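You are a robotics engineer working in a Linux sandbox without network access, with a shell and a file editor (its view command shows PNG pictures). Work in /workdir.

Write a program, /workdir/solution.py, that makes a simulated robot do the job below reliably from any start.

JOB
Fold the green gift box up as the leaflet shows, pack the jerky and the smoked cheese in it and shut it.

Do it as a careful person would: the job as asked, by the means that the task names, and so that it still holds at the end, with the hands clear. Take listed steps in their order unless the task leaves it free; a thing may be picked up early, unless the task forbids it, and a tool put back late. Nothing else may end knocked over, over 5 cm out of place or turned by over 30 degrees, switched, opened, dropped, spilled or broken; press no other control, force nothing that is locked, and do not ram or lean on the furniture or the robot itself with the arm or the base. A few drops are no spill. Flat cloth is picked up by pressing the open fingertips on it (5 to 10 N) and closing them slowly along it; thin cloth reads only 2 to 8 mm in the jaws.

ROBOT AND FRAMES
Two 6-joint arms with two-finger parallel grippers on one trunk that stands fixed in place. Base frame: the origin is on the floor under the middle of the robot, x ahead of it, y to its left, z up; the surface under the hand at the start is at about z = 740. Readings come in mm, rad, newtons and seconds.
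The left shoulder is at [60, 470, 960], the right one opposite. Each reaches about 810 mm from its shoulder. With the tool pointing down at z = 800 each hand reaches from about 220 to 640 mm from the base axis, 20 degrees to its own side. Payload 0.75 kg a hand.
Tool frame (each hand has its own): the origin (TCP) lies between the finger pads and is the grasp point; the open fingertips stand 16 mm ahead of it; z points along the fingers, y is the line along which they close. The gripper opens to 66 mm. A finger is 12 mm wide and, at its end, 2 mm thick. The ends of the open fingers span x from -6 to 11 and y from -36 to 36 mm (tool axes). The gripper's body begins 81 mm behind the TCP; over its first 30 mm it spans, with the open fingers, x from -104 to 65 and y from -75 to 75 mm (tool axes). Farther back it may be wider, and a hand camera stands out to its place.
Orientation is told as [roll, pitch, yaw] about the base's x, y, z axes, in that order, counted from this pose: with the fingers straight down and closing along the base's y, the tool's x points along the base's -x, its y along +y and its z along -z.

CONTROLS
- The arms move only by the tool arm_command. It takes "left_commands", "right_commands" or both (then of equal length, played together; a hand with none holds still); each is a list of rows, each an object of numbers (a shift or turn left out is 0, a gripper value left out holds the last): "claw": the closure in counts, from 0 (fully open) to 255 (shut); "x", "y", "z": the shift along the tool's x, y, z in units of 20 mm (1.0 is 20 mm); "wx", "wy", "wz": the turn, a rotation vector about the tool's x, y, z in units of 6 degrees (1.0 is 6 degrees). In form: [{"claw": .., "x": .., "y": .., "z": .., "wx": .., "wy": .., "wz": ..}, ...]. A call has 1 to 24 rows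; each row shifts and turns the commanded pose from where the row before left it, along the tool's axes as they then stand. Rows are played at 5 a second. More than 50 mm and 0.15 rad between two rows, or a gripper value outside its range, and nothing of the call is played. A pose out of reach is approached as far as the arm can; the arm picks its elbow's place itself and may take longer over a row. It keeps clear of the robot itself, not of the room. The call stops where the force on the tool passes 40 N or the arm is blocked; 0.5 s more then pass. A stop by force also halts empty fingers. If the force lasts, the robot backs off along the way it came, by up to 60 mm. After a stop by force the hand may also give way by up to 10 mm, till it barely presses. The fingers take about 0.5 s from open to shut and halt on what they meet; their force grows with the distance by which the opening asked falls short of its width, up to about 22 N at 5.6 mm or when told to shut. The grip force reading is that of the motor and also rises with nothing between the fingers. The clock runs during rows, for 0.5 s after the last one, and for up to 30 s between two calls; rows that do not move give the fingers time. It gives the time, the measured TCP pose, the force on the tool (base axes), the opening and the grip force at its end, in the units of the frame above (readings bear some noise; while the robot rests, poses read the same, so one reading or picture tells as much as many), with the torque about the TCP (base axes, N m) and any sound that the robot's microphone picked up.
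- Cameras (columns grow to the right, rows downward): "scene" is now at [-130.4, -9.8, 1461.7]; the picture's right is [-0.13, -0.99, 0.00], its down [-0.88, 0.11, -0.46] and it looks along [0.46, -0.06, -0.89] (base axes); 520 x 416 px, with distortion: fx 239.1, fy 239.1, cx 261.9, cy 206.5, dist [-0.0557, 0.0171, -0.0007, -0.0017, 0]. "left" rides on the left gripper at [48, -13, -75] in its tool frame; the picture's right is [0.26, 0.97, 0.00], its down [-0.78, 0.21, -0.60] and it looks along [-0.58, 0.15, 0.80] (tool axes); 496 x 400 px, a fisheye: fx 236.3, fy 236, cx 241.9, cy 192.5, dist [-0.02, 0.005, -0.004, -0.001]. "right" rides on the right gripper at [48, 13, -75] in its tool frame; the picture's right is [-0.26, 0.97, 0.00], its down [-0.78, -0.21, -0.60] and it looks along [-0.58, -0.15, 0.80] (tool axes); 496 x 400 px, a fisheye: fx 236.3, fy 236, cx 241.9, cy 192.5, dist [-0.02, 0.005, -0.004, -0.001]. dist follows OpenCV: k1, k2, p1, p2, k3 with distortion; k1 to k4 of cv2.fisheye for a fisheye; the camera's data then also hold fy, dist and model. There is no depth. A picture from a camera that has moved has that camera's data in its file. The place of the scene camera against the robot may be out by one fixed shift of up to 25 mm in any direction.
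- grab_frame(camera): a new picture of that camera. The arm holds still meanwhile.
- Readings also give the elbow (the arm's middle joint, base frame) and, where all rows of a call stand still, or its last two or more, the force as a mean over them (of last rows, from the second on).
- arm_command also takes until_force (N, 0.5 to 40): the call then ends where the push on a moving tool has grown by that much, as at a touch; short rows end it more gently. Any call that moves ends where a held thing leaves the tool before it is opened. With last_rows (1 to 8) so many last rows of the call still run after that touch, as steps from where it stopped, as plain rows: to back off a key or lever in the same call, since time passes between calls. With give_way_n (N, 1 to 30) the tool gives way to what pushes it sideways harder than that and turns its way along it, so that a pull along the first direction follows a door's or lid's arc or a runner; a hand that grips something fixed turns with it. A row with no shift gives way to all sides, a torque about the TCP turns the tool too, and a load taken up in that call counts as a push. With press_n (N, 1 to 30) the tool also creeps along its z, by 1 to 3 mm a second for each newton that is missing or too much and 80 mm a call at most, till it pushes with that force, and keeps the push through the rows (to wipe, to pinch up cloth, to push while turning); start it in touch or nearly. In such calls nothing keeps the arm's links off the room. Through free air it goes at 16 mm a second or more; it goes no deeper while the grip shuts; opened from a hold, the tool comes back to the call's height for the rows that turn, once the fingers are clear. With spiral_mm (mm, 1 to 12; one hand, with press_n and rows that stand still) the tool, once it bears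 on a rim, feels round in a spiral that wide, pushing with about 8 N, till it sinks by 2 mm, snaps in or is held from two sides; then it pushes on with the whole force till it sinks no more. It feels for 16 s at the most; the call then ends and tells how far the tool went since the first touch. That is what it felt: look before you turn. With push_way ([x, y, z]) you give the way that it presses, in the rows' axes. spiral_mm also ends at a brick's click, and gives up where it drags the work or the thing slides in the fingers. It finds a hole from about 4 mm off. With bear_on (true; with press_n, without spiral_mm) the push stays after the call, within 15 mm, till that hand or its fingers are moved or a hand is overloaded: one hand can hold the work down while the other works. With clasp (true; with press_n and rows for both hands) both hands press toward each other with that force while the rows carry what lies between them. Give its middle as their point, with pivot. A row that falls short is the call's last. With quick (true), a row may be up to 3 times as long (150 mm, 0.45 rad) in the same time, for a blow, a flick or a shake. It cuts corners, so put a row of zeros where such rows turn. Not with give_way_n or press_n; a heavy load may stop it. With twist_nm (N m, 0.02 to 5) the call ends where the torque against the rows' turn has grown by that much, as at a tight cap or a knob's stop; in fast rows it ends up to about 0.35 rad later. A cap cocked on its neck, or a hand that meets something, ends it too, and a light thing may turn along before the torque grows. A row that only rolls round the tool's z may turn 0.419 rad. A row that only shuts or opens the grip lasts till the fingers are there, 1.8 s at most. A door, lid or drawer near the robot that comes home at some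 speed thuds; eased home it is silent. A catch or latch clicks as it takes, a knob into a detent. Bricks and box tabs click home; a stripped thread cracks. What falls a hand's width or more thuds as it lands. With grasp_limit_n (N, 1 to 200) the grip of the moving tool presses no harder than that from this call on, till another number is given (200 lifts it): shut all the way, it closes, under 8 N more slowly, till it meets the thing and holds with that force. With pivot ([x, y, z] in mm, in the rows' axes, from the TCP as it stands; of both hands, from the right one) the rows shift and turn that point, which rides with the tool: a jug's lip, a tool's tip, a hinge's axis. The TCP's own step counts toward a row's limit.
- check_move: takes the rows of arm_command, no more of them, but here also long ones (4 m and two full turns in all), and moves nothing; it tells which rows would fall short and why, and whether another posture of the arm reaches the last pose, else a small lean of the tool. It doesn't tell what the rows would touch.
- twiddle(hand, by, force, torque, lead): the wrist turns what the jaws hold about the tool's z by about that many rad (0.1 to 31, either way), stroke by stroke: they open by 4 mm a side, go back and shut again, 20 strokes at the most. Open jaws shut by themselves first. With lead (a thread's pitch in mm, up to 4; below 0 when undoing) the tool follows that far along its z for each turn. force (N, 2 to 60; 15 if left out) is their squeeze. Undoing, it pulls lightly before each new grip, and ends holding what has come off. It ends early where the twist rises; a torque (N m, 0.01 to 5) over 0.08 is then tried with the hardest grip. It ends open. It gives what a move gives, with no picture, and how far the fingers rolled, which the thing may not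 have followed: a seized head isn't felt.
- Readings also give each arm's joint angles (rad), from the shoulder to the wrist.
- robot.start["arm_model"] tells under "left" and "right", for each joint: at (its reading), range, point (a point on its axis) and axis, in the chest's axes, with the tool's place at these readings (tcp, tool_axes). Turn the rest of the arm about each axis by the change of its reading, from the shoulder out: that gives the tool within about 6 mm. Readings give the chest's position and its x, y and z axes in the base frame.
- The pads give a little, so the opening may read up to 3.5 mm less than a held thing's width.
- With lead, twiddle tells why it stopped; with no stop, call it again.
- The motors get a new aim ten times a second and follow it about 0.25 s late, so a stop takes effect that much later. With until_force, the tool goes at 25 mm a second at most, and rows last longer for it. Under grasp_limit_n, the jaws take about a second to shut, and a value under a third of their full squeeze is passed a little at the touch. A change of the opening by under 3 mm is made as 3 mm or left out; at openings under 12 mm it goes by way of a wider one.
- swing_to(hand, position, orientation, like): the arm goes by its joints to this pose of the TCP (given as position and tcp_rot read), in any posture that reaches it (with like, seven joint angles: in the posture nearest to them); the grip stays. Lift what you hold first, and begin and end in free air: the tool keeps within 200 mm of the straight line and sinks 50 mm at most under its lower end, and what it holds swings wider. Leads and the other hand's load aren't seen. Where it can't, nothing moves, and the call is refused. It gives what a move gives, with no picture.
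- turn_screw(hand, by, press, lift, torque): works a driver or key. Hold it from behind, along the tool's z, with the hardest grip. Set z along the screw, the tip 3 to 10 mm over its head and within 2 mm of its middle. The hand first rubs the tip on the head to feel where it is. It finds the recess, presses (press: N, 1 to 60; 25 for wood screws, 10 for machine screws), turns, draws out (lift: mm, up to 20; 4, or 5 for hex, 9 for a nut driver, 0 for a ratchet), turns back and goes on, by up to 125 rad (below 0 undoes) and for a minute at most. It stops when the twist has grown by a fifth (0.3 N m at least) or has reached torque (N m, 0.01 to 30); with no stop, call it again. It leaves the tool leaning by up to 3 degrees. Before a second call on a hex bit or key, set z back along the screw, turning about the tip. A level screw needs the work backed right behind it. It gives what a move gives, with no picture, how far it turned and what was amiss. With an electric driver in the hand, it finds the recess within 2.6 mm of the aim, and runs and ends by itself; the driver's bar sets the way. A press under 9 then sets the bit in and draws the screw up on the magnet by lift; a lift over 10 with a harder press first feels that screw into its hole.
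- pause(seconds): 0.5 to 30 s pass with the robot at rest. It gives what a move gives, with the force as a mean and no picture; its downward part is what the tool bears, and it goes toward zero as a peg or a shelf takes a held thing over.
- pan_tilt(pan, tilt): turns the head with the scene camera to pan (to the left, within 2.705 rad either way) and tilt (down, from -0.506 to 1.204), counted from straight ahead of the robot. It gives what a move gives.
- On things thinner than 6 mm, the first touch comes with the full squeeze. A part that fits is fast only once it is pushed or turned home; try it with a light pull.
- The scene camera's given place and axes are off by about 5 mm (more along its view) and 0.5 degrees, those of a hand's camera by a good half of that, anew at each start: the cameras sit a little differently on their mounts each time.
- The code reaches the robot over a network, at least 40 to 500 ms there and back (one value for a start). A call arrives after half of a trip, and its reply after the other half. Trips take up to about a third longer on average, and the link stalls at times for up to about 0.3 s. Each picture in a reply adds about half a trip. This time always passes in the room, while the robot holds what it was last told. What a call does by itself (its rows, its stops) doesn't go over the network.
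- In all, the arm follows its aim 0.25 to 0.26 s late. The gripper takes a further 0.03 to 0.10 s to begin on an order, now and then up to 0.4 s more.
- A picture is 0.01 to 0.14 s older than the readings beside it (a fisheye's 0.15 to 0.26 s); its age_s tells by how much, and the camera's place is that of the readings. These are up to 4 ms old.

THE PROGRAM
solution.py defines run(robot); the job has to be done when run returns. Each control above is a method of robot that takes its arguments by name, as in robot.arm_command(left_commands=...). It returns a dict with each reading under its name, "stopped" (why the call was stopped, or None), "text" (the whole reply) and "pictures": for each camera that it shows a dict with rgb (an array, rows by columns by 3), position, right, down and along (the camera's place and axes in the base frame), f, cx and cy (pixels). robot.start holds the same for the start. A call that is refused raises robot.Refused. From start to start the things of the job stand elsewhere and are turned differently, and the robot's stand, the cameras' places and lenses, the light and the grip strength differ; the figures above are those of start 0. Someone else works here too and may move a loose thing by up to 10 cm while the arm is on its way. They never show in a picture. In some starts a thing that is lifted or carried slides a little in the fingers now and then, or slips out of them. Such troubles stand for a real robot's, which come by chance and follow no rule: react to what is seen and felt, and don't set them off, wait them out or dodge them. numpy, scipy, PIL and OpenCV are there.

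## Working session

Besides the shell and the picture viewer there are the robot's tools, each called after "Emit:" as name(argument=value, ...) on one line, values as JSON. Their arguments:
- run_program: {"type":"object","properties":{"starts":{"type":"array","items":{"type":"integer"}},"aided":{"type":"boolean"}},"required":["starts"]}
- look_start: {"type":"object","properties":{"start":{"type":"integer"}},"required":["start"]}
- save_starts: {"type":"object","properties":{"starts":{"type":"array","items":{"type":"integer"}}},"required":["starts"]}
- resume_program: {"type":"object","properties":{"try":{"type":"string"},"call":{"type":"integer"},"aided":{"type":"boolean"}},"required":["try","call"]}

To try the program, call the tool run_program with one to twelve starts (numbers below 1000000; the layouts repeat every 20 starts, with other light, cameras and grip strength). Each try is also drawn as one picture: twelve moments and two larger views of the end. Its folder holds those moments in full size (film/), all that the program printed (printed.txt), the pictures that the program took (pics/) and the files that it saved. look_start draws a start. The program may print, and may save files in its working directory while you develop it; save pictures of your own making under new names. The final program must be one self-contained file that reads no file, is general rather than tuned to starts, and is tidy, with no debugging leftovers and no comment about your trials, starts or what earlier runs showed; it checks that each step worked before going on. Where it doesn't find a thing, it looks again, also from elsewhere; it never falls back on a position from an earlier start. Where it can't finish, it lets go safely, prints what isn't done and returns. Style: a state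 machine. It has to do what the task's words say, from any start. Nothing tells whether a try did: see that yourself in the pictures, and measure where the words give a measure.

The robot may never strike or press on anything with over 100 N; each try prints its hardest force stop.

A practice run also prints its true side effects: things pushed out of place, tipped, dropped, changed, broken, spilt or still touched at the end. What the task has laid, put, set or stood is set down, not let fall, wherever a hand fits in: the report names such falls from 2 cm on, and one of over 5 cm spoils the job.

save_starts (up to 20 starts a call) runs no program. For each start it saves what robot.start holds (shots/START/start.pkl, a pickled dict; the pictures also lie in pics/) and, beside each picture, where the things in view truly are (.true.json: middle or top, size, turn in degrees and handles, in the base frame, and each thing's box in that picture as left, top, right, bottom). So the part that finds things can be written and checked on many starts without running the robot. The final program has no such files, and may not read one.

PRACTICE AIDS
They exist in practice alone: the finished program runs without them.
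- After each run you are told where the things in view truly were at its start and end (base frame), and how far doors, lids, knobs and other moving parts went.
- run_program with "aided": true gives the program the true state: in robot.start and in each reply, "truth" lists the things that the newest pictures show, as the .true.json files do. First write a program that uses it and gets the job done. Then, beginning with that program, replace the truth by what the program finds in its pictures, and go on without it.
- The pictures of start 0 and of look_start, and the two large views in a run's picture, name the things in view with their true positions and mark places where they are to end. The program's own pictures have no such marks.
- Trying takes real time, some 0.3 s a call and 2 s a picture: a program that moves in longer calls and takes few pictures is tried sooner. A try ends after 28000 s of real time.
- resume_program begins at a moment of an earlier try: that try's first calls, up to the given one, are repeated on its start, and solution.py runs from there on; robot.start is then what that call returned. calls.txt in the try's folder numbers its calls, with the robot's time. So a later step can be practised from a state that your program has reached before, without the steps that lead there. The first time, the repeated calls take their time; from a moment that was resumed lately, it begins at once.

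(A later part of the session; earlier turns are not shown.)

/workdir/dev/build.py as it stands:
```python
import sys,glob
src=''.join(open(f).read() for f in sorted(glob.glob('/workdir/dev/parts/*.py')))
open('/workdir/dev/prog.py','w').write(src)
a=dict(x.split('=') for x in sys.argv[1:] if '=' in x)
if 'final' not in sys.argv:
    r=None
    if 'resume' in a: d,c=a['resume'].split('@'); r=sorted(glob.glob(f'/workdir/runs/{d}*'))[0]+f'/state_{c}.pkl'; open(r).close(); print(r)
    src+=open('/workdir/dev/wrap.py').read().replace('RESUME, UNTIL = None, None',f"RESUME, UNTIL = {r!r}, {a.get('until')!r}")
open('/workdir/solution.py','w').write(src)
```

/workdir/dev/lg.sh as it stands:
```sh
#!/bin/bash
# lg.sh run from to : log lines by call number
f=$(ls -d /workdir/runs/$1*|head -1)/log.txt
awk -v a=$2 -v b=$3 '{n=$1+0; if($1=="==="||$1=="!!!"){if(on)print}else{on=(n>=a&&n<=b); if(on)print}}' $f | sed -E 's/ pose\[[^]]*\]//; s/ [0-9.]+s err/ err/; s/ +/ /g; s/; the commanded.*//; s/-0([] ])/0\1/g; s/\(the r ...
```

```bash
cd /workdir && cat dev/parts/1_base.py
```

```text
"""Fold the green gift box as its leaflet shows, pack the jerky and the cheese, and shut it.

The job is a state machine (class Job). It works through two helpers: Estimate fits a
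jointed model of the box to the green outline in the pictures, and learns on the flat
blank how far arms and cameras are off; Rig turns fingertip paths into commands for the
soft arms.

Lengths are in mm, forces in N, angles of the box in degrees. The box frame has its origin
on the table under the middle of the box's floor; V points to the lid, U along the lid's
hinge, away from the robot, and Z up.
"""
import re
from collections import Counter, namedtuple
from itertools import product

import cv2
import numpy as np
from scipy.ndimage import map_coordinates
from scipy.spatial import cKDTree
from scipy.spatial.transform import Rotation

U, V, Z = np.eye(3)
NO_FORCE = np.zeros(3)
TABLE = 740.0
PLATE_EDGE, PLATE_TOP = 165.0, 820.0      # the robot's own base plate
TIP = 16.0                                # fingertips ahead of the TCP
OPEN = 66.0


class Trouble(Exception):
    """A step did not go as planned."""


# ---------------------------------------------------------------- geometry

def sin(degrees):
    return np.sin(np.radians(degrees))


def cos(degrees):
    return np.cos(np.radians(degrees))


def vec(*values):
    return np.array(values, float)


def unit(v):
    return np.asarray(v, float) / np.linalg.norm(v)


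def ramp(x, zero, one):
    return np.clip((x - zero) / (one - zero), 0, 1)


def spin(rotation_vector):
    return Rotation.from_rotvec(rotation_vector).as_matrix()


def turn(axis, degrees):
    return spin(unit(axis) * np.radians(degrees))


def turn_between(a, b):
    """The rotation vector, in the axes a, that takes them to the axes b."""
    return Rotation.from_matrix(a.T @ b).as_rotvec()


def heading(azimuth):
    return cos(azimuth) * U + sin(azimuth) * V


def rising(elevation):
    """The direction that rises from V toward Z, and beyond toward -V."""
    return cos(elevation) * V + sin(elevation) * Z


def tool(fingers, jaws):
    """Tool axes with the fingers along one direction, closing as nearly as can be along another."""
    z = unit(fingers)
    y = unit(jaws - z * (jaws @ z))
    return np.stack([np.cross(y, z), y, z], 1)


def leaning(azimuth, lean, jaws):
    """Tool axes with the fingers down and the wrist leaning toward an azimuth."""
    return tool(-sin(lean) * heading(azimuth) - cos(lean) * Z, jaws)


def from_behind(elevation):
    """Tool axes for a hand that comes from the lid's side, one finger above the other."""
    return tool(-rising(elevation), -rising(elevation + 90))


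# ---------------------------------------------------------------- the box and the food

Panel = namedtuple("Panel", "parent hinge outward outline")
Pack = namedtuple("Pack", "length width height slot")

CARD = 3.0
SIDE_HINGE, SIDE_HEIGHT, EAR_HINGE = 86.5, 53.2, 78.3
FRONT_HINGE, INNER_HINGE, INNER_HEIGHT = -81.6, -141.3, 50.2
WING_HINGE, FLAP_HINGE = 81.6, 287.7
FAR, NEAR = 1, -1
FRONT, BACK = -1, 1
PACKS = {"smoked cheese": Pack(100, 44, 22, 31), "jerky": Pack(112, 50, 20, -30)}


def blank_panels():
    """The panels as they lie in the flat blank, each after the one that it hangs on."""
    def mirrored(half):
        return half + [(-u, v) for u, v in reversed(half)]

    panels = {
        "floor": (None, (0, 0), V, mirrored([(86.5, -81.6), (86.5, 81.7)])),
        "front": ("floor", (0, FRONT_HINGE), -V, mirrored([(88, -134.7), (88, -81.6)])),
        "top": ("front", (0, -134.7), -V, mirrored([(85, -141.3), (86, -134.7)])),
        "inner": ("top", (0, INNER_HINGE), -V, mirrored(
            [(30, -191.5), (32, -194.3), (62, -194.3), (64, -191.5), (81.5, -191.5), (84, -141.3)])),
        "back": ("floor", (0, 81.7), V, mirrored([(86, 81.7), (86, 134.7)])),
        "lid": ("back", (0, 134.7), V, mirrored([(81.6, 134.7), (81.6, FLAP_HINGE)])),
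        "flap": ("lid", (0, FLAP_HINGE), V, mirrored([(76.5, FLAP_HINGE), (65, 331)])),
    }
    side = [(86.5, -78.3), (139.7, -78.3), (139.7, 78.3), (86.5, 78.3)]
    ear = [(89.5, 78.3), (138, 78.3), (138, 119), (128, 137), (89.5, 137)]
    wing = [(81.6, 140.5), (90, 142), (103, 151), (115, 168), (126.5, 190), (126.5, 265), (81.6, 281)]
    for su in (FAR, NEAR):
        panels["side", su] = ("floor", (su * SIDE_HINGE, 0), su * U, [(su * u, v) for u, v in side])
        panels["wing", su] = ("lid", (su * WING_HINGE, 0), su * U, [(su * u, v) for u, v in wing])
        for sv in (FRONT, BACK):
            panels["ear", su, sv] = (("side", su), (0, sv * EAR_HINGE), sv * V,
                                     [(su * u, sv * v) for u, v in ear])
    return {name: Panel(parent, vec(*hinge, CARD / 2), outward, np.array(outline, float))
            for name, (parent, hinge, outward, outline) in panels.items()}


def rim(outline, spacing=5.0):
    """Points round a flat outline, at mid-thickness, and the outline's direction at each."""
    points, directions = [], []
    for a, b in zip(outline, np.roll(outline, -1, 0)):
        count = int(np.ceil(np.linalg.norm(b - a) / spacing))
        for t in (np.arange(count) + 0.5) / count:
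            points.append([*(a + (b - a) * t), CARD / 2])
            directions.append([*unit(b - a), 0])
    return np.array(points), np.array(directions)


PANELS = blank_panels()
HINGES = [name for name in PANELS if name != "floor"]
RIMS = {name: rim(panel.outline) for name, panel in PANELS.items()}


def on_inner_wall(front, top, inner, reach, proud=CARD / 2):
    """The point on the inner wall's outer face, reach from its hinge, at these three folds."""
    def along(angle):
        return rising(180 - angle)
    return (FRONT_HINGE * V + CARD / 2 * Z + 53.1 * along(front) + 6.6 * along(front + top)
            + reach * along(front + top + inner) + proud * along(front + top + inner - 90))


def on_lid(back, lid, v):
    """The point on the lid's middle line that lies at v in the flat blank."""
    return 81.7 * V + CARD / 2 * Z + 53 * rising(back) + (v - 134.7) * rising(back + lid)


# ---------------------------------------------------------------- the arms

JOINTS = [0, 1, 3, 4, 5, 6]               # the third reading is a fixed joint
FINGERS_DOWN = np.diag([-1.0, 1.0, -1.0])


def read_pose(reply, hand):
    angles = Rotation.from_euler("xyz", reply[hand + "_tcp_rot"])
    return vec(*reply[hand + "_position"]), angles.as_matrix() @ FINGERS_DOWN


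class Chain:
    """The kinematics of one arm, from its joint readings to its TCP."""

    def __init__(self, start, hand):
        model, chest = start["arm_model"][hand], vec(*start["chest position"])
        self.at = np.array(model["at"])[JOINTS]
        self.limits = np.array(model["range"])[JOINTS]
        self.points = np.array(model["point"])[JOINTS] + chest
        self.axes = np.array([unit(model["axis"][i]) for i in JOINTS])
        self.tcp = chest + model["tcp"]
        self.tool_axes = Rotation.from_matrix(np.array(model["tool_axes"]).T).as_matrix()

    def forward(self, q):
        """The TCP's position and axes, its Jacobian, and a point on each joint's axis."""
        rotation, shift, axes, points = np.eye(3), np.zeros(3), [], []
        for step, axis, point in zip(spin(self.axes * (q - self.at)[:, None]), self.axes, self.points):
            axes.append(rotation @ axis)
            points.append(rotation @ point + shift)
            shift = shift + rotation @ (point - step @ point)
            rotation = rotation @ step
        position, axes, points = rotation @ self.tcp + shift, np.array(axes), np.array(points)
        jacobian = np.vstack([np.cross(axes, position - points).T, axes.T])
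        return position, rotation @ self.tool_axes, jacobian, points

    def inverse(self, position, axes, q):
        """The joint angles near q for a pose of the TCP, and by how much they miss it."""
        weights = vec(1, 1, 1, 200, 200, 200)
        for _ in range(80):
            now, now_axes, jacobian, _ = self.forward(q)
            error = np.r_[position - now, now_axes @ turn_between(now_axes, axes)] * weights
            miss = np.linalg.norm(error)
            if miss < 0.01:
                break
            jacobian = jacobian * weights[:, None]
            step = np.linalg.solve(jacobian.T @ jacobian + np.eye(6) * (4 + 10 * miss), jacobian.T @ error)
            q = np.clip(q + step / max(1, np.abs(step).max() / 0.3), *self.limits.T)
        return q, miss

    def posture(self, position, axes):
        """Like inverse, in the posture with the wrist bent down and the least twist of the forearm."""
        def bearing(point):
            return np.arctan2(*(point - self.points[0])[1::-1])
        waist = self.at[0] + (bearing(position) - bearing(self.tcp)) * self.axes[0, 2]
        found = [self.inverse(position, axes, vec(waist, 0.3, 1.2, 0, 1.6, roll)) for roll in (0, -2, 2)]
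        return min(found, key=lambda f: 10 * f[1] + abs(f[0][3]) + 3 * (f[0][4] < 0))
```

```bash
cd /workdir && cat dev/parts/3_motion.py; python3 dev/build.py resume=054_start28@522; grep -n "=== shut_lid" runs/054_start*/log.txt
```

```text
# ---------------------------------------------------------------- moving

# A pose of the point between the fingertips, the force to push with there and the jaws' gap.
Way = namedtuple("Way", "point axes force gap", defaults=(NO_FORCE, None))


def by_finger(point, axes, gap, finger, force=NO_FORCE):
    """The way that puts one fingertip (+1 or -1 along the tool's y) on a point."""
    return Way(point - finger * gap / 2 * axes[:, 1], axes, force, gap)


def shifted(way, shift):
    return way._replace(point=way.point + shift)


class Arm:
    """One soft arm: where it is, where it is meant to be, and the command that gets it there."""

    STIFFNESS = vec(43, 265, 227, 78, 37, 10.4)           # N m / rad
    SAG = vec(0, 2.61, 3.0, 6.74, 2.32, 0)                # mrad per 100 mm of the hand's lever
    FRICTION = vec(4.6, 0.2, 6.2, 2.1, 1.8, 5.2)          # mrad
    LOAD_FRICTION = vec(0, 2.54, 0.51, 0, 0, 0)           # mrad per 100 mm of the hand's lever

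    def __init__(self, name, estimate, reply):
        self.name, self.estimate, self.chain = name, estimate, estimate.chains[name]
        self.read(reply)
        self.gap = OPEN
        self.reset(read_pose(reply, name))

    def read(self, reply):
        joints = np.array(reply[self.name + "_joint angles"])[JOINTS]
        self.q, _ = self.chain.inverse(*read_pose(reply, self.name), joints)
        self.opening = reply[self.name + "_opening"]

    def reset(self, commanded):
        self.commanded, self.aim = commanded, self.q.copy()
        self.sliding, self.push, self.pressing = np.zeros(6), NO_FORCE, False

    def tip(self, q):
        """The true pose of the fingertips when the joints read q."""
        errors = self.estimate.x[Estimate.ARMS[self.name]]
        position, axes, _, _ = self.chain.forward(q + errors[:6])
        return position + errors[12:] + TIP * axes[:, 2], axes

    def joints(self, point, axes, near=None, slack=8):
        """The joint readings at which the fingertips truly have a pose, or None if out of reach."""
        errors = self.estimate.x[Estimate.ARMS[self.name]]
        position = point - errors[12:] - TIP * axes[:, 2]
        if near is None:
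            q, miss = self.chain.posture(position, axes)
        else:
            q, miss = self.chain.inverse(position, axes, near + errors[:6])
        return q - errors[:6] if miss < slack else None

    def yielding(self, force):
        """By how much the joints give way when the fingertips push with a force."""
        _, axes, jacobian, _ = self.chain.forward(self.aim)
        return (jacobian[:3].T + np.cross(jacobian[3:].T, TIP * axes[:, 2])) @ force / 1000 / self.STIFFNESS

    def lag(self, q, sliding):
        """By how much weight and friction keep the joints from their command."""
        position, axes, jacobian, points = self.chain.forward(q)
        levers = np.cross(jacobian[3:].T, position - 100 * axes[:, 2] - points)[:, 2] / 100
        lag = levers * self.SAG + sliding * (self.FRICTION + np.abs(levers) * self.LOAD_FRICTION)
        lag[1] += 2.6 * np.cross(jacobian[3:, 1], points[2] - points[1])[2] / 100
        return lag / 1000

    def holding_command(self, sliding=0, push=NO_FORCE):
        """The command that bears the arm's weight where it is, as a stop leaves it."""
        return self.chain.forward(self.q + 0.9 * self.lag(self.q, sliding) + self.yielding(push))[:2]

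    def trim(self):
        """Takes part of what the fingertips miss their aim by in free air for a drift of the command."""
        position, axes = self.commanded
        self.commanded = position + 0.3 * np.clip(self.tip(self.q)[0] - self.tip(self.aim)[0], -4, 4), axes

    def row(self, step=None):
        """The row of arm_command for a step (joints, push, gap), or for staying as meant."""
        if step is not None:
            if not self.pressing:
                self.sliding = np.clip(self.sliding + (step[0] - self.aim) / 0.0015, -1, 1)
            self.aim, self.push, self.gap = step
        position, axes, _, _ = self.chain.forward(self.aim + self.lag(self.aim, self.sliding) + self.yielding(self.push))
        old_position, old_axes = self.commanded
        shift, twist = old_axes.T @ (position - old_position), turn_between(old_axes, axes)
        excess = max(1, np.linalg.norm(shift) / 49, np.linalg.norm(twist) / 0.148)
        shift, twist = shift / excess, twist / excess
        self.commanded = old_position + old_axes @ shift, old_axes @ spin(twist)
        values = np.r_[shift / 20, np.degrees(twist) / 6, 255 * np.clip(1 - self.gap / OPEN, 0, 1)]
        return dict(zip(("x", "y", "z", "wx", "wy", "wz", "claw"), values.tolist()))


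class Rig:
    """The robot as the job uses it. Ways are given in the frame last set with use()."""

    def __init__(self, robot):
        self.robot = robot
        self.estimate = Estimate(robot.start)
        self.arms = [Arm(hand, self.estimate, robot.start) for hand in ("left", "right")]
        self.clicks, self.last_view, self.last_moved = 0, None, None
        self.use(vec(0, 0, 0))

    def use(self, pose):
        self.origin, self.rotation = vec(*pose[:2], TABLE), turn(Z, pose[2])

    def call(self, control, **arguments):
        try:
            reply = getattr(self.robot, control)(**arguments)
        except self.robot.Refused as refusal:
            raise Trouble(f"{control} was refused: {refusal}") from refusal
        if "left_position" in reply:
            for arm in self.arms:
                arm.read(reply)
        self.clicks += sum(line.count("click") for line in reply["text"].splitlines() if line.startswith("heard"))
        return reply

    def pause(self, seconds):
        self.call("pause", seconds=seconds)

    def picture(self, camera):
        arm = next((arm for arm in self.arms if arm.name == camera), None)
        picture = self.call("grab_frame", camera=camera)["pictures"][camera]
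        self.last_view = self.estimate.view(camera, picture, arm.q if arm else None)
        return self.last_view

    def to_base(self, way):
        return self.origin + self.rotation @ way.point, self.rotation @ way.axes

    def way_at(self, arm, q):
        point, axes = arm.tip(q)
        return Way(self.rotation.T @ (point - self.origin), self.rotation.T @ axes)

    def here(self, arm):
        """Where the fingertips are meant to be."""
        return self.way_at(arm, arm.aim)

    def felt(self, arm):
        """Where the joint readings put the fingertips."""
        return self.way_at(arm, arm.q).point

    def plan(self, arm, ways, step=30, angle=0.1, slack=12):
        """The steps that take the fingertips along straight lines through the ways."""
        (point, axes), push, gap, q, steps = arm.tip(arm.aim), arm.push, arm.gap, arm.aim, []
        for way in ways:
            new_point, new_axes = self.to_base(way)
            new_push, new_gap = self.rotation @ way.force, gap if way.gap is None else way.gap
            twist = turn_between(axes, new_axes)
            moving = int(max(1, np.ceil(np.linalg.norm(new_point - point) / step), np.ceil(np.linalg.norm(twist) / angle)))
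            count = int(max(moving, np.ceil(np.linalg.norm(new_push - push) / 4)))
            for i in range(1, count + 1):
                t = min(i / moving, 1)
                q = arm.joints(point + (new_point - point) * t, axes @ spin(twist * t), q, slack)
                if q is None:
                    raise Trouble(f"the {arm.name} hand cannot reach {new_point.round()}")
                steps.append((q, push + (new_push - push) * i / count, gap + (new_gap - gap) * i / count))
            point, axes, push, gap = new_point, new_axes, new_push, new_gap
        return steps

    def play(self, plans, wait=1, carrying=False, **options):
        """Plays the steps of one or both arms. Card that is let go on purpose is no reason to stop."""
        total, done, resumed = max(map(len, plans.values())), 0, 0
        self.last_moved = next(iter(plans))
        while done < total:
            arms, count = self.arms if resumed else list(plans), min(16, total - done)
            rows, states = {arm: [] for arm in arms}, []
            for i in range(done, done + count + (wait if done + count == total else 0)):
                for arm in arms:
                    rows[arm].append(arm.row(plans[arm][i] if i < len(plans.get(arm, ())) else None))
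                states.append([(arm.aim, arm.sliding) for arm in arms])
            reply = self.call("arm_command", **{arm.name + "_commands": rows[arm] for arm in arms}, **options)
            if not reply["stopped"]:
                for arm in arms:
                    if f"{arm.name} hand out of reach" in reply["text"]:
                        arm.commanded = arm.holding_command(arm.sliding, arm.push)
                done += count
                continue
            row = re.search(r"row (\d+)", reply["stopped"])
            if "left the tool" not in reply["stopped"] or carrying or not row or resumed > 5:
                for arm in self.arms:
                    arm.reset(arm.holding_command())
                raise Trouble("the move was stopped: " + reply["stopped"])
            played = min(int(row.group(1)), count) - 1
            for arm, state in zip(arms, states[played]):
                arm.aim, arm.sliding = state
            for arm in self.arms:
                arm.commanded = arm.holding_command()
            done, resumed = done + played, resumed + 1

    def go(self, arm, ways, step=30, angle=0.1, slack=12, **options):
        self.play({arm: self.plan(arm, ways, step, angle, slack)}, **options)

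    def go_both(self, left_ways, right_ways, step=30, **options):
        self.play({arm: self.plan(arm, ways, step) for arm, ways in zip(self.arms, (left_ways, right_ways))}, **options)

    def travel(self, arm, way, **options):
        """Goes straight to a way through free air, turning the tool the way round that the wrist can.

        Where the straight line leaves the arm's reach, the joints go straight instead.
        """
        point, axes = self.to_base(way)
        goal, start = arm.joints(point, axes), self.here(arm).point
        if goal is None:
            raise Trouble(f"the {arm.name} hand cannot reach {point.round()}")

        def by_joints(t):
            return self.way_at(arm, arm.aim + (goal - arm.aim) * t)._replace(gap=way.gap)

        samples = [by_joints(t).axes for t in np.linspace(0, 1, 21)]
        sweep = 20 * max(np.linalg.norm(turn_between(a, b)) for a, b in zip(samples, samples[1:]))
        count = int(max(sweep / 0.13, np.linalg.norm(way.point - start) / 40)) + 1
        shares, arm.pressing = np.arange(1, count + 1) / count, False
        try:
            steps = self.plan(arm, [by_joints(t)._replace(point=start + (way.point - start) * t) for t in shares], 45, 0.145, 8)
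        except Trouble:
            steps = self.plan(arm, [by_joints(t) for t in shares], 45, 0.145, np.inf)
        self.play({arm: steps}, **options)
        arm.trim()

    def grip(self, arm, limit=200, wait=3, force=NO_FORCE):
        """Shuts the jaws where the hand is and gives the opening that they stop at."""
        self.go(arm, [self.here(arm)._replace(force=force, gap=0)], wait=wait, grasp_limit_n=limit)
        return arm.opening

    def open(self, arm, gap=OPEN):
        self.go(arm, [self.here(arm)._replace(gap=gap)], wait=2)

    def lift(self, arm, height):
        """Takes the push away and goes up, as straight as the arm's reach allows."""
        here = self.here(arm)
        if arm.push.any():
            self.go(arm, [here], wait=0)
        arm.pressing = False
        self.go(arm, [shifted(here, height * Z)], slack=np.inf, wait=0)

    def press(self, arm, way, force):
        """Sets the fingertips down at a way and presses there, going lower until they bear."""
        arm.pressing = False
        if self.here(arm).point[2] > way.point[2] + 15:
            self.go(arm, [shifted(way, 14 * Z)], 25, wait=0)
        self.go(arm, [way], 5, wait=0)
        arm.pressing, arm.sliding = True, 0.3 * arm.sliding
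        for _ in range(3):
            self.go(arm, [way._replace(force=-force * Z)])
            unhindered = way.point[2] - self.way_at(arm, arm.aim + arm.yielding(arm.push)).point[2]
            if way.point[2] - self.felt(arm)[2] < 0.45 * unhindered:
                return
            way = way._replace(point=vec(*way.point[:2], self.felt(arm)[2]))
        raise Trouble(f"the {arm.name} hand found nothing to press on")

    def take_up(self, arm):
        """Makes the robot's commanded pose known, from a little above where the hand is."""
        position, axes, _, _ = arm.chain.forward(arm.q)
        position = position + 12 * Z
        self.call("swing_to", hand=arm.name, position=position.tolist(),
                  orientation=Rotation.from_matrix(axes @ FINGERS_DOWN).as_euler("xyz").tolist())
        arm.reset((position, axes))


/workdir/runs/054_start28/state_522.pkl
runs/054_start22/log.txt:470:=== shut_lid () call 516 t=1024
runs/054_start23/log.txt:554:=== shut_lid () call 595 t=1103
runs/054_start24/log.txt:469:=== shut_lid () call 514 t=1004
runs/054_start26/log.txt:469:=== shut_lid () call 512 t=983
runs/054_start28/log.txt:478:=== shut_lid () call 522 t=1040
runs/054_start33/log.txt:503:=== shut_lid () call 548 t=1106
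runs/054_start37/log.txt:502:=== shut_lid () call 550 t=1069
```

Emit:
resume_program(try="054_start28", call=522, aided=true)

```text
start 28: the program ran to its end; ended at 1251 s after 114 calls; force stops 3, the hardest at 42 N; side effects: none; picture: runs/062_start28/film.png
truly, at the start (base frame, mm): green gift box middle [442.0, -16.0, 741.0], turned 12.0 degrees; jerky middle [332.0, -260.0, 750.0], turned 179.0 degrees; green gift box inside top [442.0, -14.0, 743.0], turned 12.0 degrees; smoked cheese middle [609.0, -287.0, 751.0], turned -98.0 degrees; green gift box left back ear middle [309.0, 65.0, 741.0], turned to 0.0 degrees (shut 90.0, open 0.0); green gift box back wall middle [419.0, 90.0, 741.0], turned to -0.0 degrees (shut 90.0, open 0.0); green gift box left side middle [332.0, -40.0, 741.0], turned to -0.0 degrees (shut 90.0, open 0.0); green gift box left lid wing middle [296.0, 172.0, 741.0], turned to 0.0 degrees (shut 90.0, open 0.0); green gift box lid middle [397.0, 191.0, 741.0], turned to 0.0 degrees (shut 90.0, open 0.0); green gift box right back ear middle [530.0, 113.0, 741.0], turned to 0.0 degrees (shut 90.0, open 0.0); green gift box right lid wing middle [496.0, 216.0, 741.0], turned to 0.0 degrees (shut 90.0, open 0.0); green gift box left front ear middle [355.0, -145.0, 741.0], turned to -0.0 degrees (shut 90.0, open 0.0); green gift box right side middle [553.0, 8.0, 741.0], turned to -0.0 degrees (shut 90.0, open 0.0); green gift box lid flap middle [376.0, 287.0, 741.0], turned to 0.0 degrees (shut 90.0, open 0.0); green gift box front wall middle [465.0, -122.0, 741.0], turned to -0.0 degrees (shut 90.0, open 0.0); green gift box inner wall middle [478.0, -179.0, 741.0], turned to -0.0 degrees (shut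 90.0, open 0.0)
truly, at the end (base frame, mm): green gift box middle [376.0, 28.0, 741.0], turned 2.0 degrees; jerky middle [346.0, 30.0, 753.0], turned -88.0 degrees; green gift box inside top [376.0, 30.0, 743.0], turned 2.0 degrees; smoked cheese middle [406.0, 36.0, 754.0], turned -88.0 degrees; green gift box lid flap middle [373.0, 125.0, 940.0], turned to 71.4 degrees (shut 90.0, open 0.0); green gift box lid middle [372.0, 146.0, 857.0], turned to 43.4 degrees (shut 90.0, open 0.0); breaker points middle [433.0, -513.0, 748.0], turned -90.0 degrees; green gift box left lid wing middle [288.0, 123.0, 860.0], turned to 83.4 degrees (shut 90.0, open 0.0); green gift box wall top middle [379.0, -50.0, 795.0], turned to 89.0 degrees (shut 90.0, open 0.0); green gift box front wall middle [379.0, -54.0, 768.0], turned to 89.5 degrees (shut 90.0, open 0.0); green gift box inner wall middle [379.0, -46.0, 768.0], turned to 90.3 degrees (shut 90.0, open 0.0); condenser middle [508.0, -513.0, 748.0], turned -90.0 degrees; green gift box right lid wing middle [455.0, 128.0, 860.0], turned to 88.9 degrees (shut 90.0, open 0.0); green gift box back wall middle [372.0, 128.0, 761.0], turned to 46.8 degrees (shut 90.0, open 0.0); green gift box left back ear middle [316.0, 105.0, 768.0], turned to 88.9 degrees (shut 90.0, open 0.0); breaker plate middle [459.0, -610.0, 749.0], turned -90.0 degrees
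truly, parts that move: green gift box left back ear turns from 90 (shut) to 0 (open) degrees: 0 at the start, -55.1 to 160.2 on the way, 88.9 at the end; green gift box back wall turns from 90 (shut) to 0 (open) degrees: -0 at the start, -1.8 to 90.5 on the way, 46.8 at the end; green gift box left side turns from 90 (shut) to 0 (open) degrees: -0 at the start, -0 to 153.9 on the way, 89.3 at the end; green gift box left lid wing turns from 90 (shut) to 0 (open) degrees: 0 at the start, 0 to 143.4 on the way, 83.4 at the end; green gift box lid turns from 90 (shut) to 0 (open) degrees: 0 at the start, -30.8 to 77.7 on the way, 43.4 at the end; green gift box right back ear turns from 90 (shut) to 0 (open) degrees: 0 at the start, -72.2 to 157.9 on the way, 89.2 at the end; green gift box right lid wing turns from 90 (shut) to 0 (open) degrees: 0 at the start, -0.4 to 152.8 on the way, 88.9 at the end; green gift box left front ear turns from 90 (shut) to 0 (open) degrees: -0 at the start, -55.2 to 140.3 on the way, 89.6 at the end
@ 541 shut_lid: the move was stopped: stopped in row 5 (right hand): the force on the tool passed its limit at 42 N (the readings are from after the stop); the commanded pose is now the measured one
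@ 561 shut_lid: the front wall is not between the fingers
@ 574 shut_lid: the front wall is not between the fingers
@ 590 shut_lid: the box does not lie still
@ 607 shut_lid: the move was stopped: stopped in row 4 (right hand): the force on the tool passed its limit at 40 N (the readings are from after the stop); the commanded pose is now the measured one
@ 622 shut_lid: the move was stopped: stopped in row 4 (right hand): the force on the tool passed its limit at 40 N (the readings are from after the stop); the commanded pose is now the measured one
Not done: shut_lid, press_lid
```

```bash
cd /workdir && dev/lg.sh 062_start28 522 600 260; echo; echo ---- 054; dev/lg.sh 054_start28 522 552 260
```

```text
523 look:963 l[-57 249 224] e[3 -1 -6] F[-4 6 -2] o66 box[-8 -3 1 0 0]
525 LOOK left True n314 s0.93 err[ 9.3 3.2 -0.3] B=28~1/30? Lid=-13~2/-14 Fl=75~1/71 RBe=95~3/90?
526 clamp_front:1415 r[10 -80 77] e[0 -1 -3] F[-6 -10 1] o36 box[-9 -3 1 0 0]
527 clamp_front:1416 r[10 -78 17] e[0 0 -1] F[2 2 3] o36 box[-9 -3 1 0 0]
528 clamp_front:1417 r[10 -78 16] e[0 0 -2] F[1 0 4] o8 box[-9 -3 1 0 0] I=94
529 clamp_front:1419 r[10 -78 16] e[0 0 0] F[2 2 20] o8 box[-9 -3 1 0 0]
530 shut_lid:1761 l[0 336 117] e[0 -1 -4] F[2 0 3] o66 box[-9 -3 1 0 0]
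531 shut_lid:1762 l[0 229 50] e[0 0 -2] F[-5 2 4] o66 box[-9 -3 1 0 0] B=45
532 shut_lid:1763 l[0 84 84] e[0 0 -4] F[-4 4 4] o66 box[-9 -3 2 0 0] B=90 Lid=4
533 shut_lid:1764 r[2 -68 52] e[-8 7 0] F[1 0 4] o25 box[-10 5 1 -1 0] T=85 Lid=12
534 shut_lid:1766 l[-3 68 76] e[-3 -3 -1] F[-1 3 -3] o66 box[-11 4 1 0 0] Lid=39
535 shut_lid:1767 l[-3 65 69] e[-3 -3 0] F[-2 5 -1] o66 box[-11 4 1 0 0] Lid=50 Lw=87
536 shut_lid:1768 r[-1 -124 72] e[-1 1 -3] F[6 4 -6] o0 box[-11 3 1 0 0]
537 shut_lid:1769 l[-3 62 66] e[-3 -3 0] F[-2 3 -1] o66 box[-11 3 1 0 0] Lid=57
538 tuck_flap:1738 l[-4 60 55] e[-4 -3 -4] F[-4 5 4] o66 box[-11 3 1 0 0] Lid=71
539 tuck_flap:1739 r[0 -78 101] e[0 0 -1] F[-4 -5 4] o0 box[-11 3 1 0 0]
540 tuck_flap:1740 l[-4 61 54] e[-4 -1 -5] F[-4 12 9] o66 r[2 -61 94] e[2 -1 2] F[-10 -21 11] o0 box[-11 3 1 0 0] B=86 Lid=78 Fl=82
541 tuck_flap:1742 l[-2 61 54] e[-2 3 4] F[-1 2 3] o66 r[3 -61 93] e[3 7 29] F[0 -2 -1] o0 box[-9 3 1 0 0] stopped in row 5 (right hand): the force on the tool passed its limit at 42 N 
!!! TROUBLE the move was stopped: stopped in row 5 (right hand): the force on the tool passed its limit at 42 N 
542 draw_back:946 l[-2 62 54] e[0 0 0] F[0 0 1] o66 box[-9 3 1 0 0]
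543 draw_back:948 l[-3 95 102] e[-1 -1 -1] F[6 -6 -5] o66 box[-9 3 1 0 0] Fl=79
544 let_go:935 box[-9 3 1 0 0]
545 rest:955 l[360 98 109] e[-1 1 -1] F[-1 0 -6] o66 box[361 1 1 1 0]
546 rest:956 l[290 418 221] e[0 -2 1] F[5 -3 2] o66 box[361 1 1 1 0]
547 draw_back:943 r[4 -62 132] e[1 -1 -1] F[3 2 -6] o0 box[-9 3 1 0 0] Lid=49 Fl=72
548 let_go:935 box[-9 3 1 0 0] Lid=44 Lw=84
549 rest:956 r[310 -318 199] e[0 2 -1] F[7 3 0] o66 box[361 1 1 1 0]
=== shut_lid () call 549 t=1095
550 look:963 l[-60 251 229] e[0 1 -1] F[-5 6 -2] o66 box[-9 3 1 0 0] B=47
552 LOOK left True n89 s0.84 err[ 35.7 -101.5 -0.7] B=35~4/47 Lid=30~6/44 Fl=81~3/72 RBe=95~3/89 LBe=93~3/89
553 look:963 l[-61 252 228] e[-1 2 -2] F[-5 9 -2] o66 box[-35 102 1 1 0]
555 LOOK left True n345 s0.88 err[ 12.9 -54.5 0.1] B=57~3/47 Lid=10~3/44 Fl=79~4/72 RBe=95~3/89 LBe=93~3/89
556 look:963 l[-60 251 230] e[0 1 0] F[5 -7 1] o66 box[-12 55 1 0 0]
558 LOOK left True n101 s0.86 err[ 14.5 -54.5 -0.8] B=60~4/47 Lid=6~6/44 Fl=88~3/72 RBe=95~3/89 LBe=93~3/89
559 clamp_front:1415 r[9 -79 79] e[-1 -1 -1] F[-5 -7 1] o36 box[-14 55 1 1 0]
560 clamp_front:1416 r[8 -79 18] e[-2 -1 0] F[1 1 3] o36 box[-14 55 1 1 0]
561 clamp_front:1417 r[8 -81 17] e[-2 -3 -1] F[-3 -2 3] o0 box[-14 55 1 1 0]
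!!! TROUBLE the front wall is not between the fingers
562 draw_back:943 r[9 -79 57] e[-1 -1 -1] F[1 1 -5] o0 box[-14 55 1 1 0]
563 let_go:935 box[-14 55 1 1 0]
564 rest:955 r[379 -140 108] e[0 -1 -2] F[0 1 -5] o0 box[361 1 1 1 0]
565 rest:956 r[309 -321 197] e[-1 -1 -3] F[5 4 0] o66 box[361 1 1 1 0]
566 draw_back:946 l[-66 251 230] e[0 2 0] F[2 -2 0] o66 box[-14 55 1 1 0]
567 let_go:935 box[-14 55 1 1 0]
568 rest:956 l[287 421 218] e[-3 1 -2] F[6 -1 1] o66 box[361 1 1 1 0]
=== shut_lid () call 568 t=1126
569 look:963 l[-64 250 228] e[-4 0 -2] F[-5 7 -3] o66 box[-14 55 1 1 0]
571 LOOK left True n94 s0.76 err[ 20.5 -69.4 -0.5] B=60~5/47 Lid=3~6/44 Fl=88~3/72 RBe=96~2/89 LBe=93~3/89
572 clamp_front:1415 r[8 -81 80] e[-2 -3 0] F[-5 -7 1] o36 box[-20 70 1 0 0]
573 clamp_front:1416 r[9 -79 17] e[-1 -1 -1] F[1 0 3] o36 box[-20 70 1 0 0]
574 clamp_front:1417 r[8 -81 15] e[-2 -3 -3] F[1 -2 2] o0 box[-20 70 1 0 0]
!!! TROUBLE the front wall is not between the fingers
575 draw_back:943 r[9 -78 57] e[-1 0 -1] F[0 -1 -5] o0 box[-20 70 1 0 0]
576 let_go:935 box[-20 70 1 0 0]
577 rest:955 r[387 -153 110] e[-1 -1 0] F[0 1 -4] o0 box[361 1 1 1 0]
578 rest:956 r[310 -320 200] e[0 0 0] F[6 5 0] o66 box[361 1 1 1 0]
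579 draw_back:946 l[-68 263 229] e[-3 -2 -1] F[-6 7 -4] o66 box[-20 70 1 0 0]
580 let_go:935 box[-20 70 1 0 0]
581 rest:956 l[289 419 221] e[-1 -1 1] F[5 -2 2] o66 box[361 1 1 1 0]
=== shut_lid () call 581 t=1150
582 look:963 l[-60 250 229] e[0 0 -1] F[-5 7 -2] o66 box[-20 70 1 0 0]
584 LOOK left True n187 s0.86 err[ 29.7 -87. 1.1] B=58~1/47 Lid=-2~1/44 Fl=87~4/72 RBe=96~2/89 LBe=93~3/89
585 look:963 l[-59 251 229] e[1 1 -1] F[-4 8 -3] o66 box[-26 88 1 -1 0]
587 LOOK left True n136 s0.60 err[ 20.4 -71.3 -5.4] B=63~1/47 Lid=-2~1/44 Fl=106~2/72 RBe=96~2/89 LBe=93~3/89
588 look:963 l[-59 251 230] e[1 1 0] F[8 -8 2] o66 box[-26 69 1 5 0]
590 LOOK left True n240 s0.82 err[ 17.4 -96.4 0.9] B=56~1/47 Lid=-1~1/44 Fl=76~5/72 RBe=96~2/89 LBe=93~3/89
!!! TROUBLE the box does not lie still
591 draw_back:946 l[-27 282 230] e[1 2 0] F[5 -6 0] o66 box[-14 97 1 -1 0]
592 let_go:935 box[-14 97 1 -1 0]
593 rest:956 l[290 420 220] e[0 0 0] F[7 -3 2] o66 box[361 1 1 1 0]
594 draw_back:946 r[-78 -224 201] e[-2 -2 1] F[4 3 0] o66 box[-14 97 1 -1 0]
595 let_go:935 box[-14 97 1 -1 0]
596 rest:956 r[309 -321 200] e[-1 -1 0] F[0 0 4] o66 box[361 1 1 1 0]
=== shut_lid () call 596 t=1177
597 look:963 l[-64 249 229] e[-4 -1 -1] F[-5 8 -3] o66 box[-14 97 1 -1 0]
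599 LOOK left True n287 s0.70 err[ 16.5 -46.4 0.6] B=67~0/47 Lid=-1~1/44 Fl=71~3/72 RBe=96~2/89 LBe=93~3/89
600 look:963 l[-59 251 229] e[1 1 -1] F[5 -8 2] o66 box[-15 47 1 -1 0]

---- 054
522 LOOK right True n210 s0.90 err[7.7 3.1 0.3] B=24~1/30 Lid=-6~1/-14 RBe=95~3/90
522 PACK right smoked cheese 0.80 [400.7 12.1 93. ] err[8.7 8.1] 2
522 PACK right jerky 0.82 [338.7 6.1 90. ] err[7.7 8.1] -1
=== shut_lid () call 522 t=1040
523 look:949 l[-57 249 224] e[3 -1 -6] F[-5 6 -3] o66 box[-8 -3 1 0 0]
525 LOOK left True n307 s0.94 err[ 8.9 2. -0.4] B=23~1/30 Lid=-6~1/-14 RBe=96~3/90
526 clamp_front:1401 r[9 -80 77] e[-1 -2 -3] F[-1 -3 3] o36 box[-9 -2 1 0 0]
527 clamp_front:1402 r[9 -78 16] e[-1 0 -2] F[1 1 3] o36 box[-9 -2 1 0 0]
528 clamp_front:1403 r[9 -78 16] e[-1 0 -2] F[-1 -2 4] o8 box[-9 -3 1 0 0] I=94
529 clamp_front:1405 r[9 -78 16] e[-1 0 0] F[-1 -2 20] o8 box[-9 -3 1 0 0]
530 shut_lid:1701 l[2 335 116] e[2 -1 -5] F[1 0 3] o66 box[-9 -3 1 0 0]
531 shut_lid:1702 l[1 228 47] e[1 -1 -5] F[-4 1 4] o66 box[-9 -3 1 0 0] B=45
532 shut_lid:1703 l[-1 100 91] e[-1 -1 -5] F[-5 7 3] o66 box[-9 -3 1 0 0] B=90 Lid=6
533 shut_lid:1705 r[2 -69 50] e[-8 6 -2] F[0 0 3] o25 box[-10 4 1 0 0] T=85 Lid=12
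534 shut_lid:1707 l[-4 73 79] e[-4 -5 -4] F[-5 7 4] o66 box[-10 4 1 0 0] Lid=43
535 shut_lid:1708 l[-4 66 71] e[-4 -6 -4] F[-5 6 4] o66 box[-10 4 1 0 0] Lid=55 Lw=87
536 shut_lid:1709 r[0 -124 71] e[0 1 -4] F[6 3 -6] o0 box[-10 3 1 0 0]
537 shut_lid:1710 l[-4 59 52] e[-4 -2 -6] F[-6 6 6] o66 box[-10 2 1 0 0] Lid=75
538 shut_lid:1711 r[0 -79 95] e[0 1 -1] F[-5 -4 5] o0 box[-10 2 1 0 0]
539 shut_lid:1712 l[-1 61 50] e[-1 -1 -7] F[-6 13 6] o66 r[2 -64 85] e[2 -4 -1] F[-5 -17 7] o0 box[-5 3 1 1 0] B=86 Lid=81
540 shut_lid:1714 l[-1 60 43] e[-1 2 -7] F[-5 15 10] o66 r[2 -69 68] e[2 -1 4] F[-1 -14 11] o0 box[-5 3 1 2 0] Lid=88 Fl=45
541 shut_lid:1716 l[-1 60 43] e[-1 1 -7] F[-6 7 5] o66 r[-1 -105 63] e[-1 2 -3] F[5 4 -7] o0 box[-5 3 1 1 0]
542 shut_lid:1717 l[1 58 42] e[1 0 -3] F[-6 9 12] o66 box[-4 1 1 2 0] B=90
=== press_lid () call 542 t=1086
543 press_lid:1728 r[-1 -99 117] e[-1 1 -3] F[1 -1 -6] o0 box[-4 1 1 2 0]
544 press_lid:1729 r[-1 -60 68] e[-1 0 -2] F[0 0 6] o0 box[-3 1 1 2 0] Fl=39
545 press_lid:1730 l[2 57 41] e[2 -1 -3] F[-2 3 4] o66 box[-3 0 1 1 0]
546 press_lid:1730 l[0 56 100] e[0 -1 -5] F[1 2 -5] o66 box[-3 -1 1 1 0]
547 rest:941 l[368 53 105] e[-1 -1 -5] F[0 1 -6] o66 box[367 -4 1 2 0]
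548 rest:942 l[293 419 217] e[3 -1 -3] F[5 -3 1] o66 box[367 -4 1 2 0]
549 press_lid:1734 r[0 -60 64] e[0 0 0] F[-1 0 9] o0 box[-3 -1 1 1 0] Fl=18
550 press_lid:1734 r[0 -59 62] e[0 1 3] F[0 0 13] o0 box[-3 -1 1 1 0] Fl=6
551 press_lid:1734 r[0 -58 57] e[0 2 3] F[-1 0 12] o0 box[-3 -1 1 1 0] Lid=92 Fl=-39
552 press_lid:1739 r[0 -58 57] e[0 2 3] F[-4 -2 11] o0 box[-3 -1 1 1 0]
```

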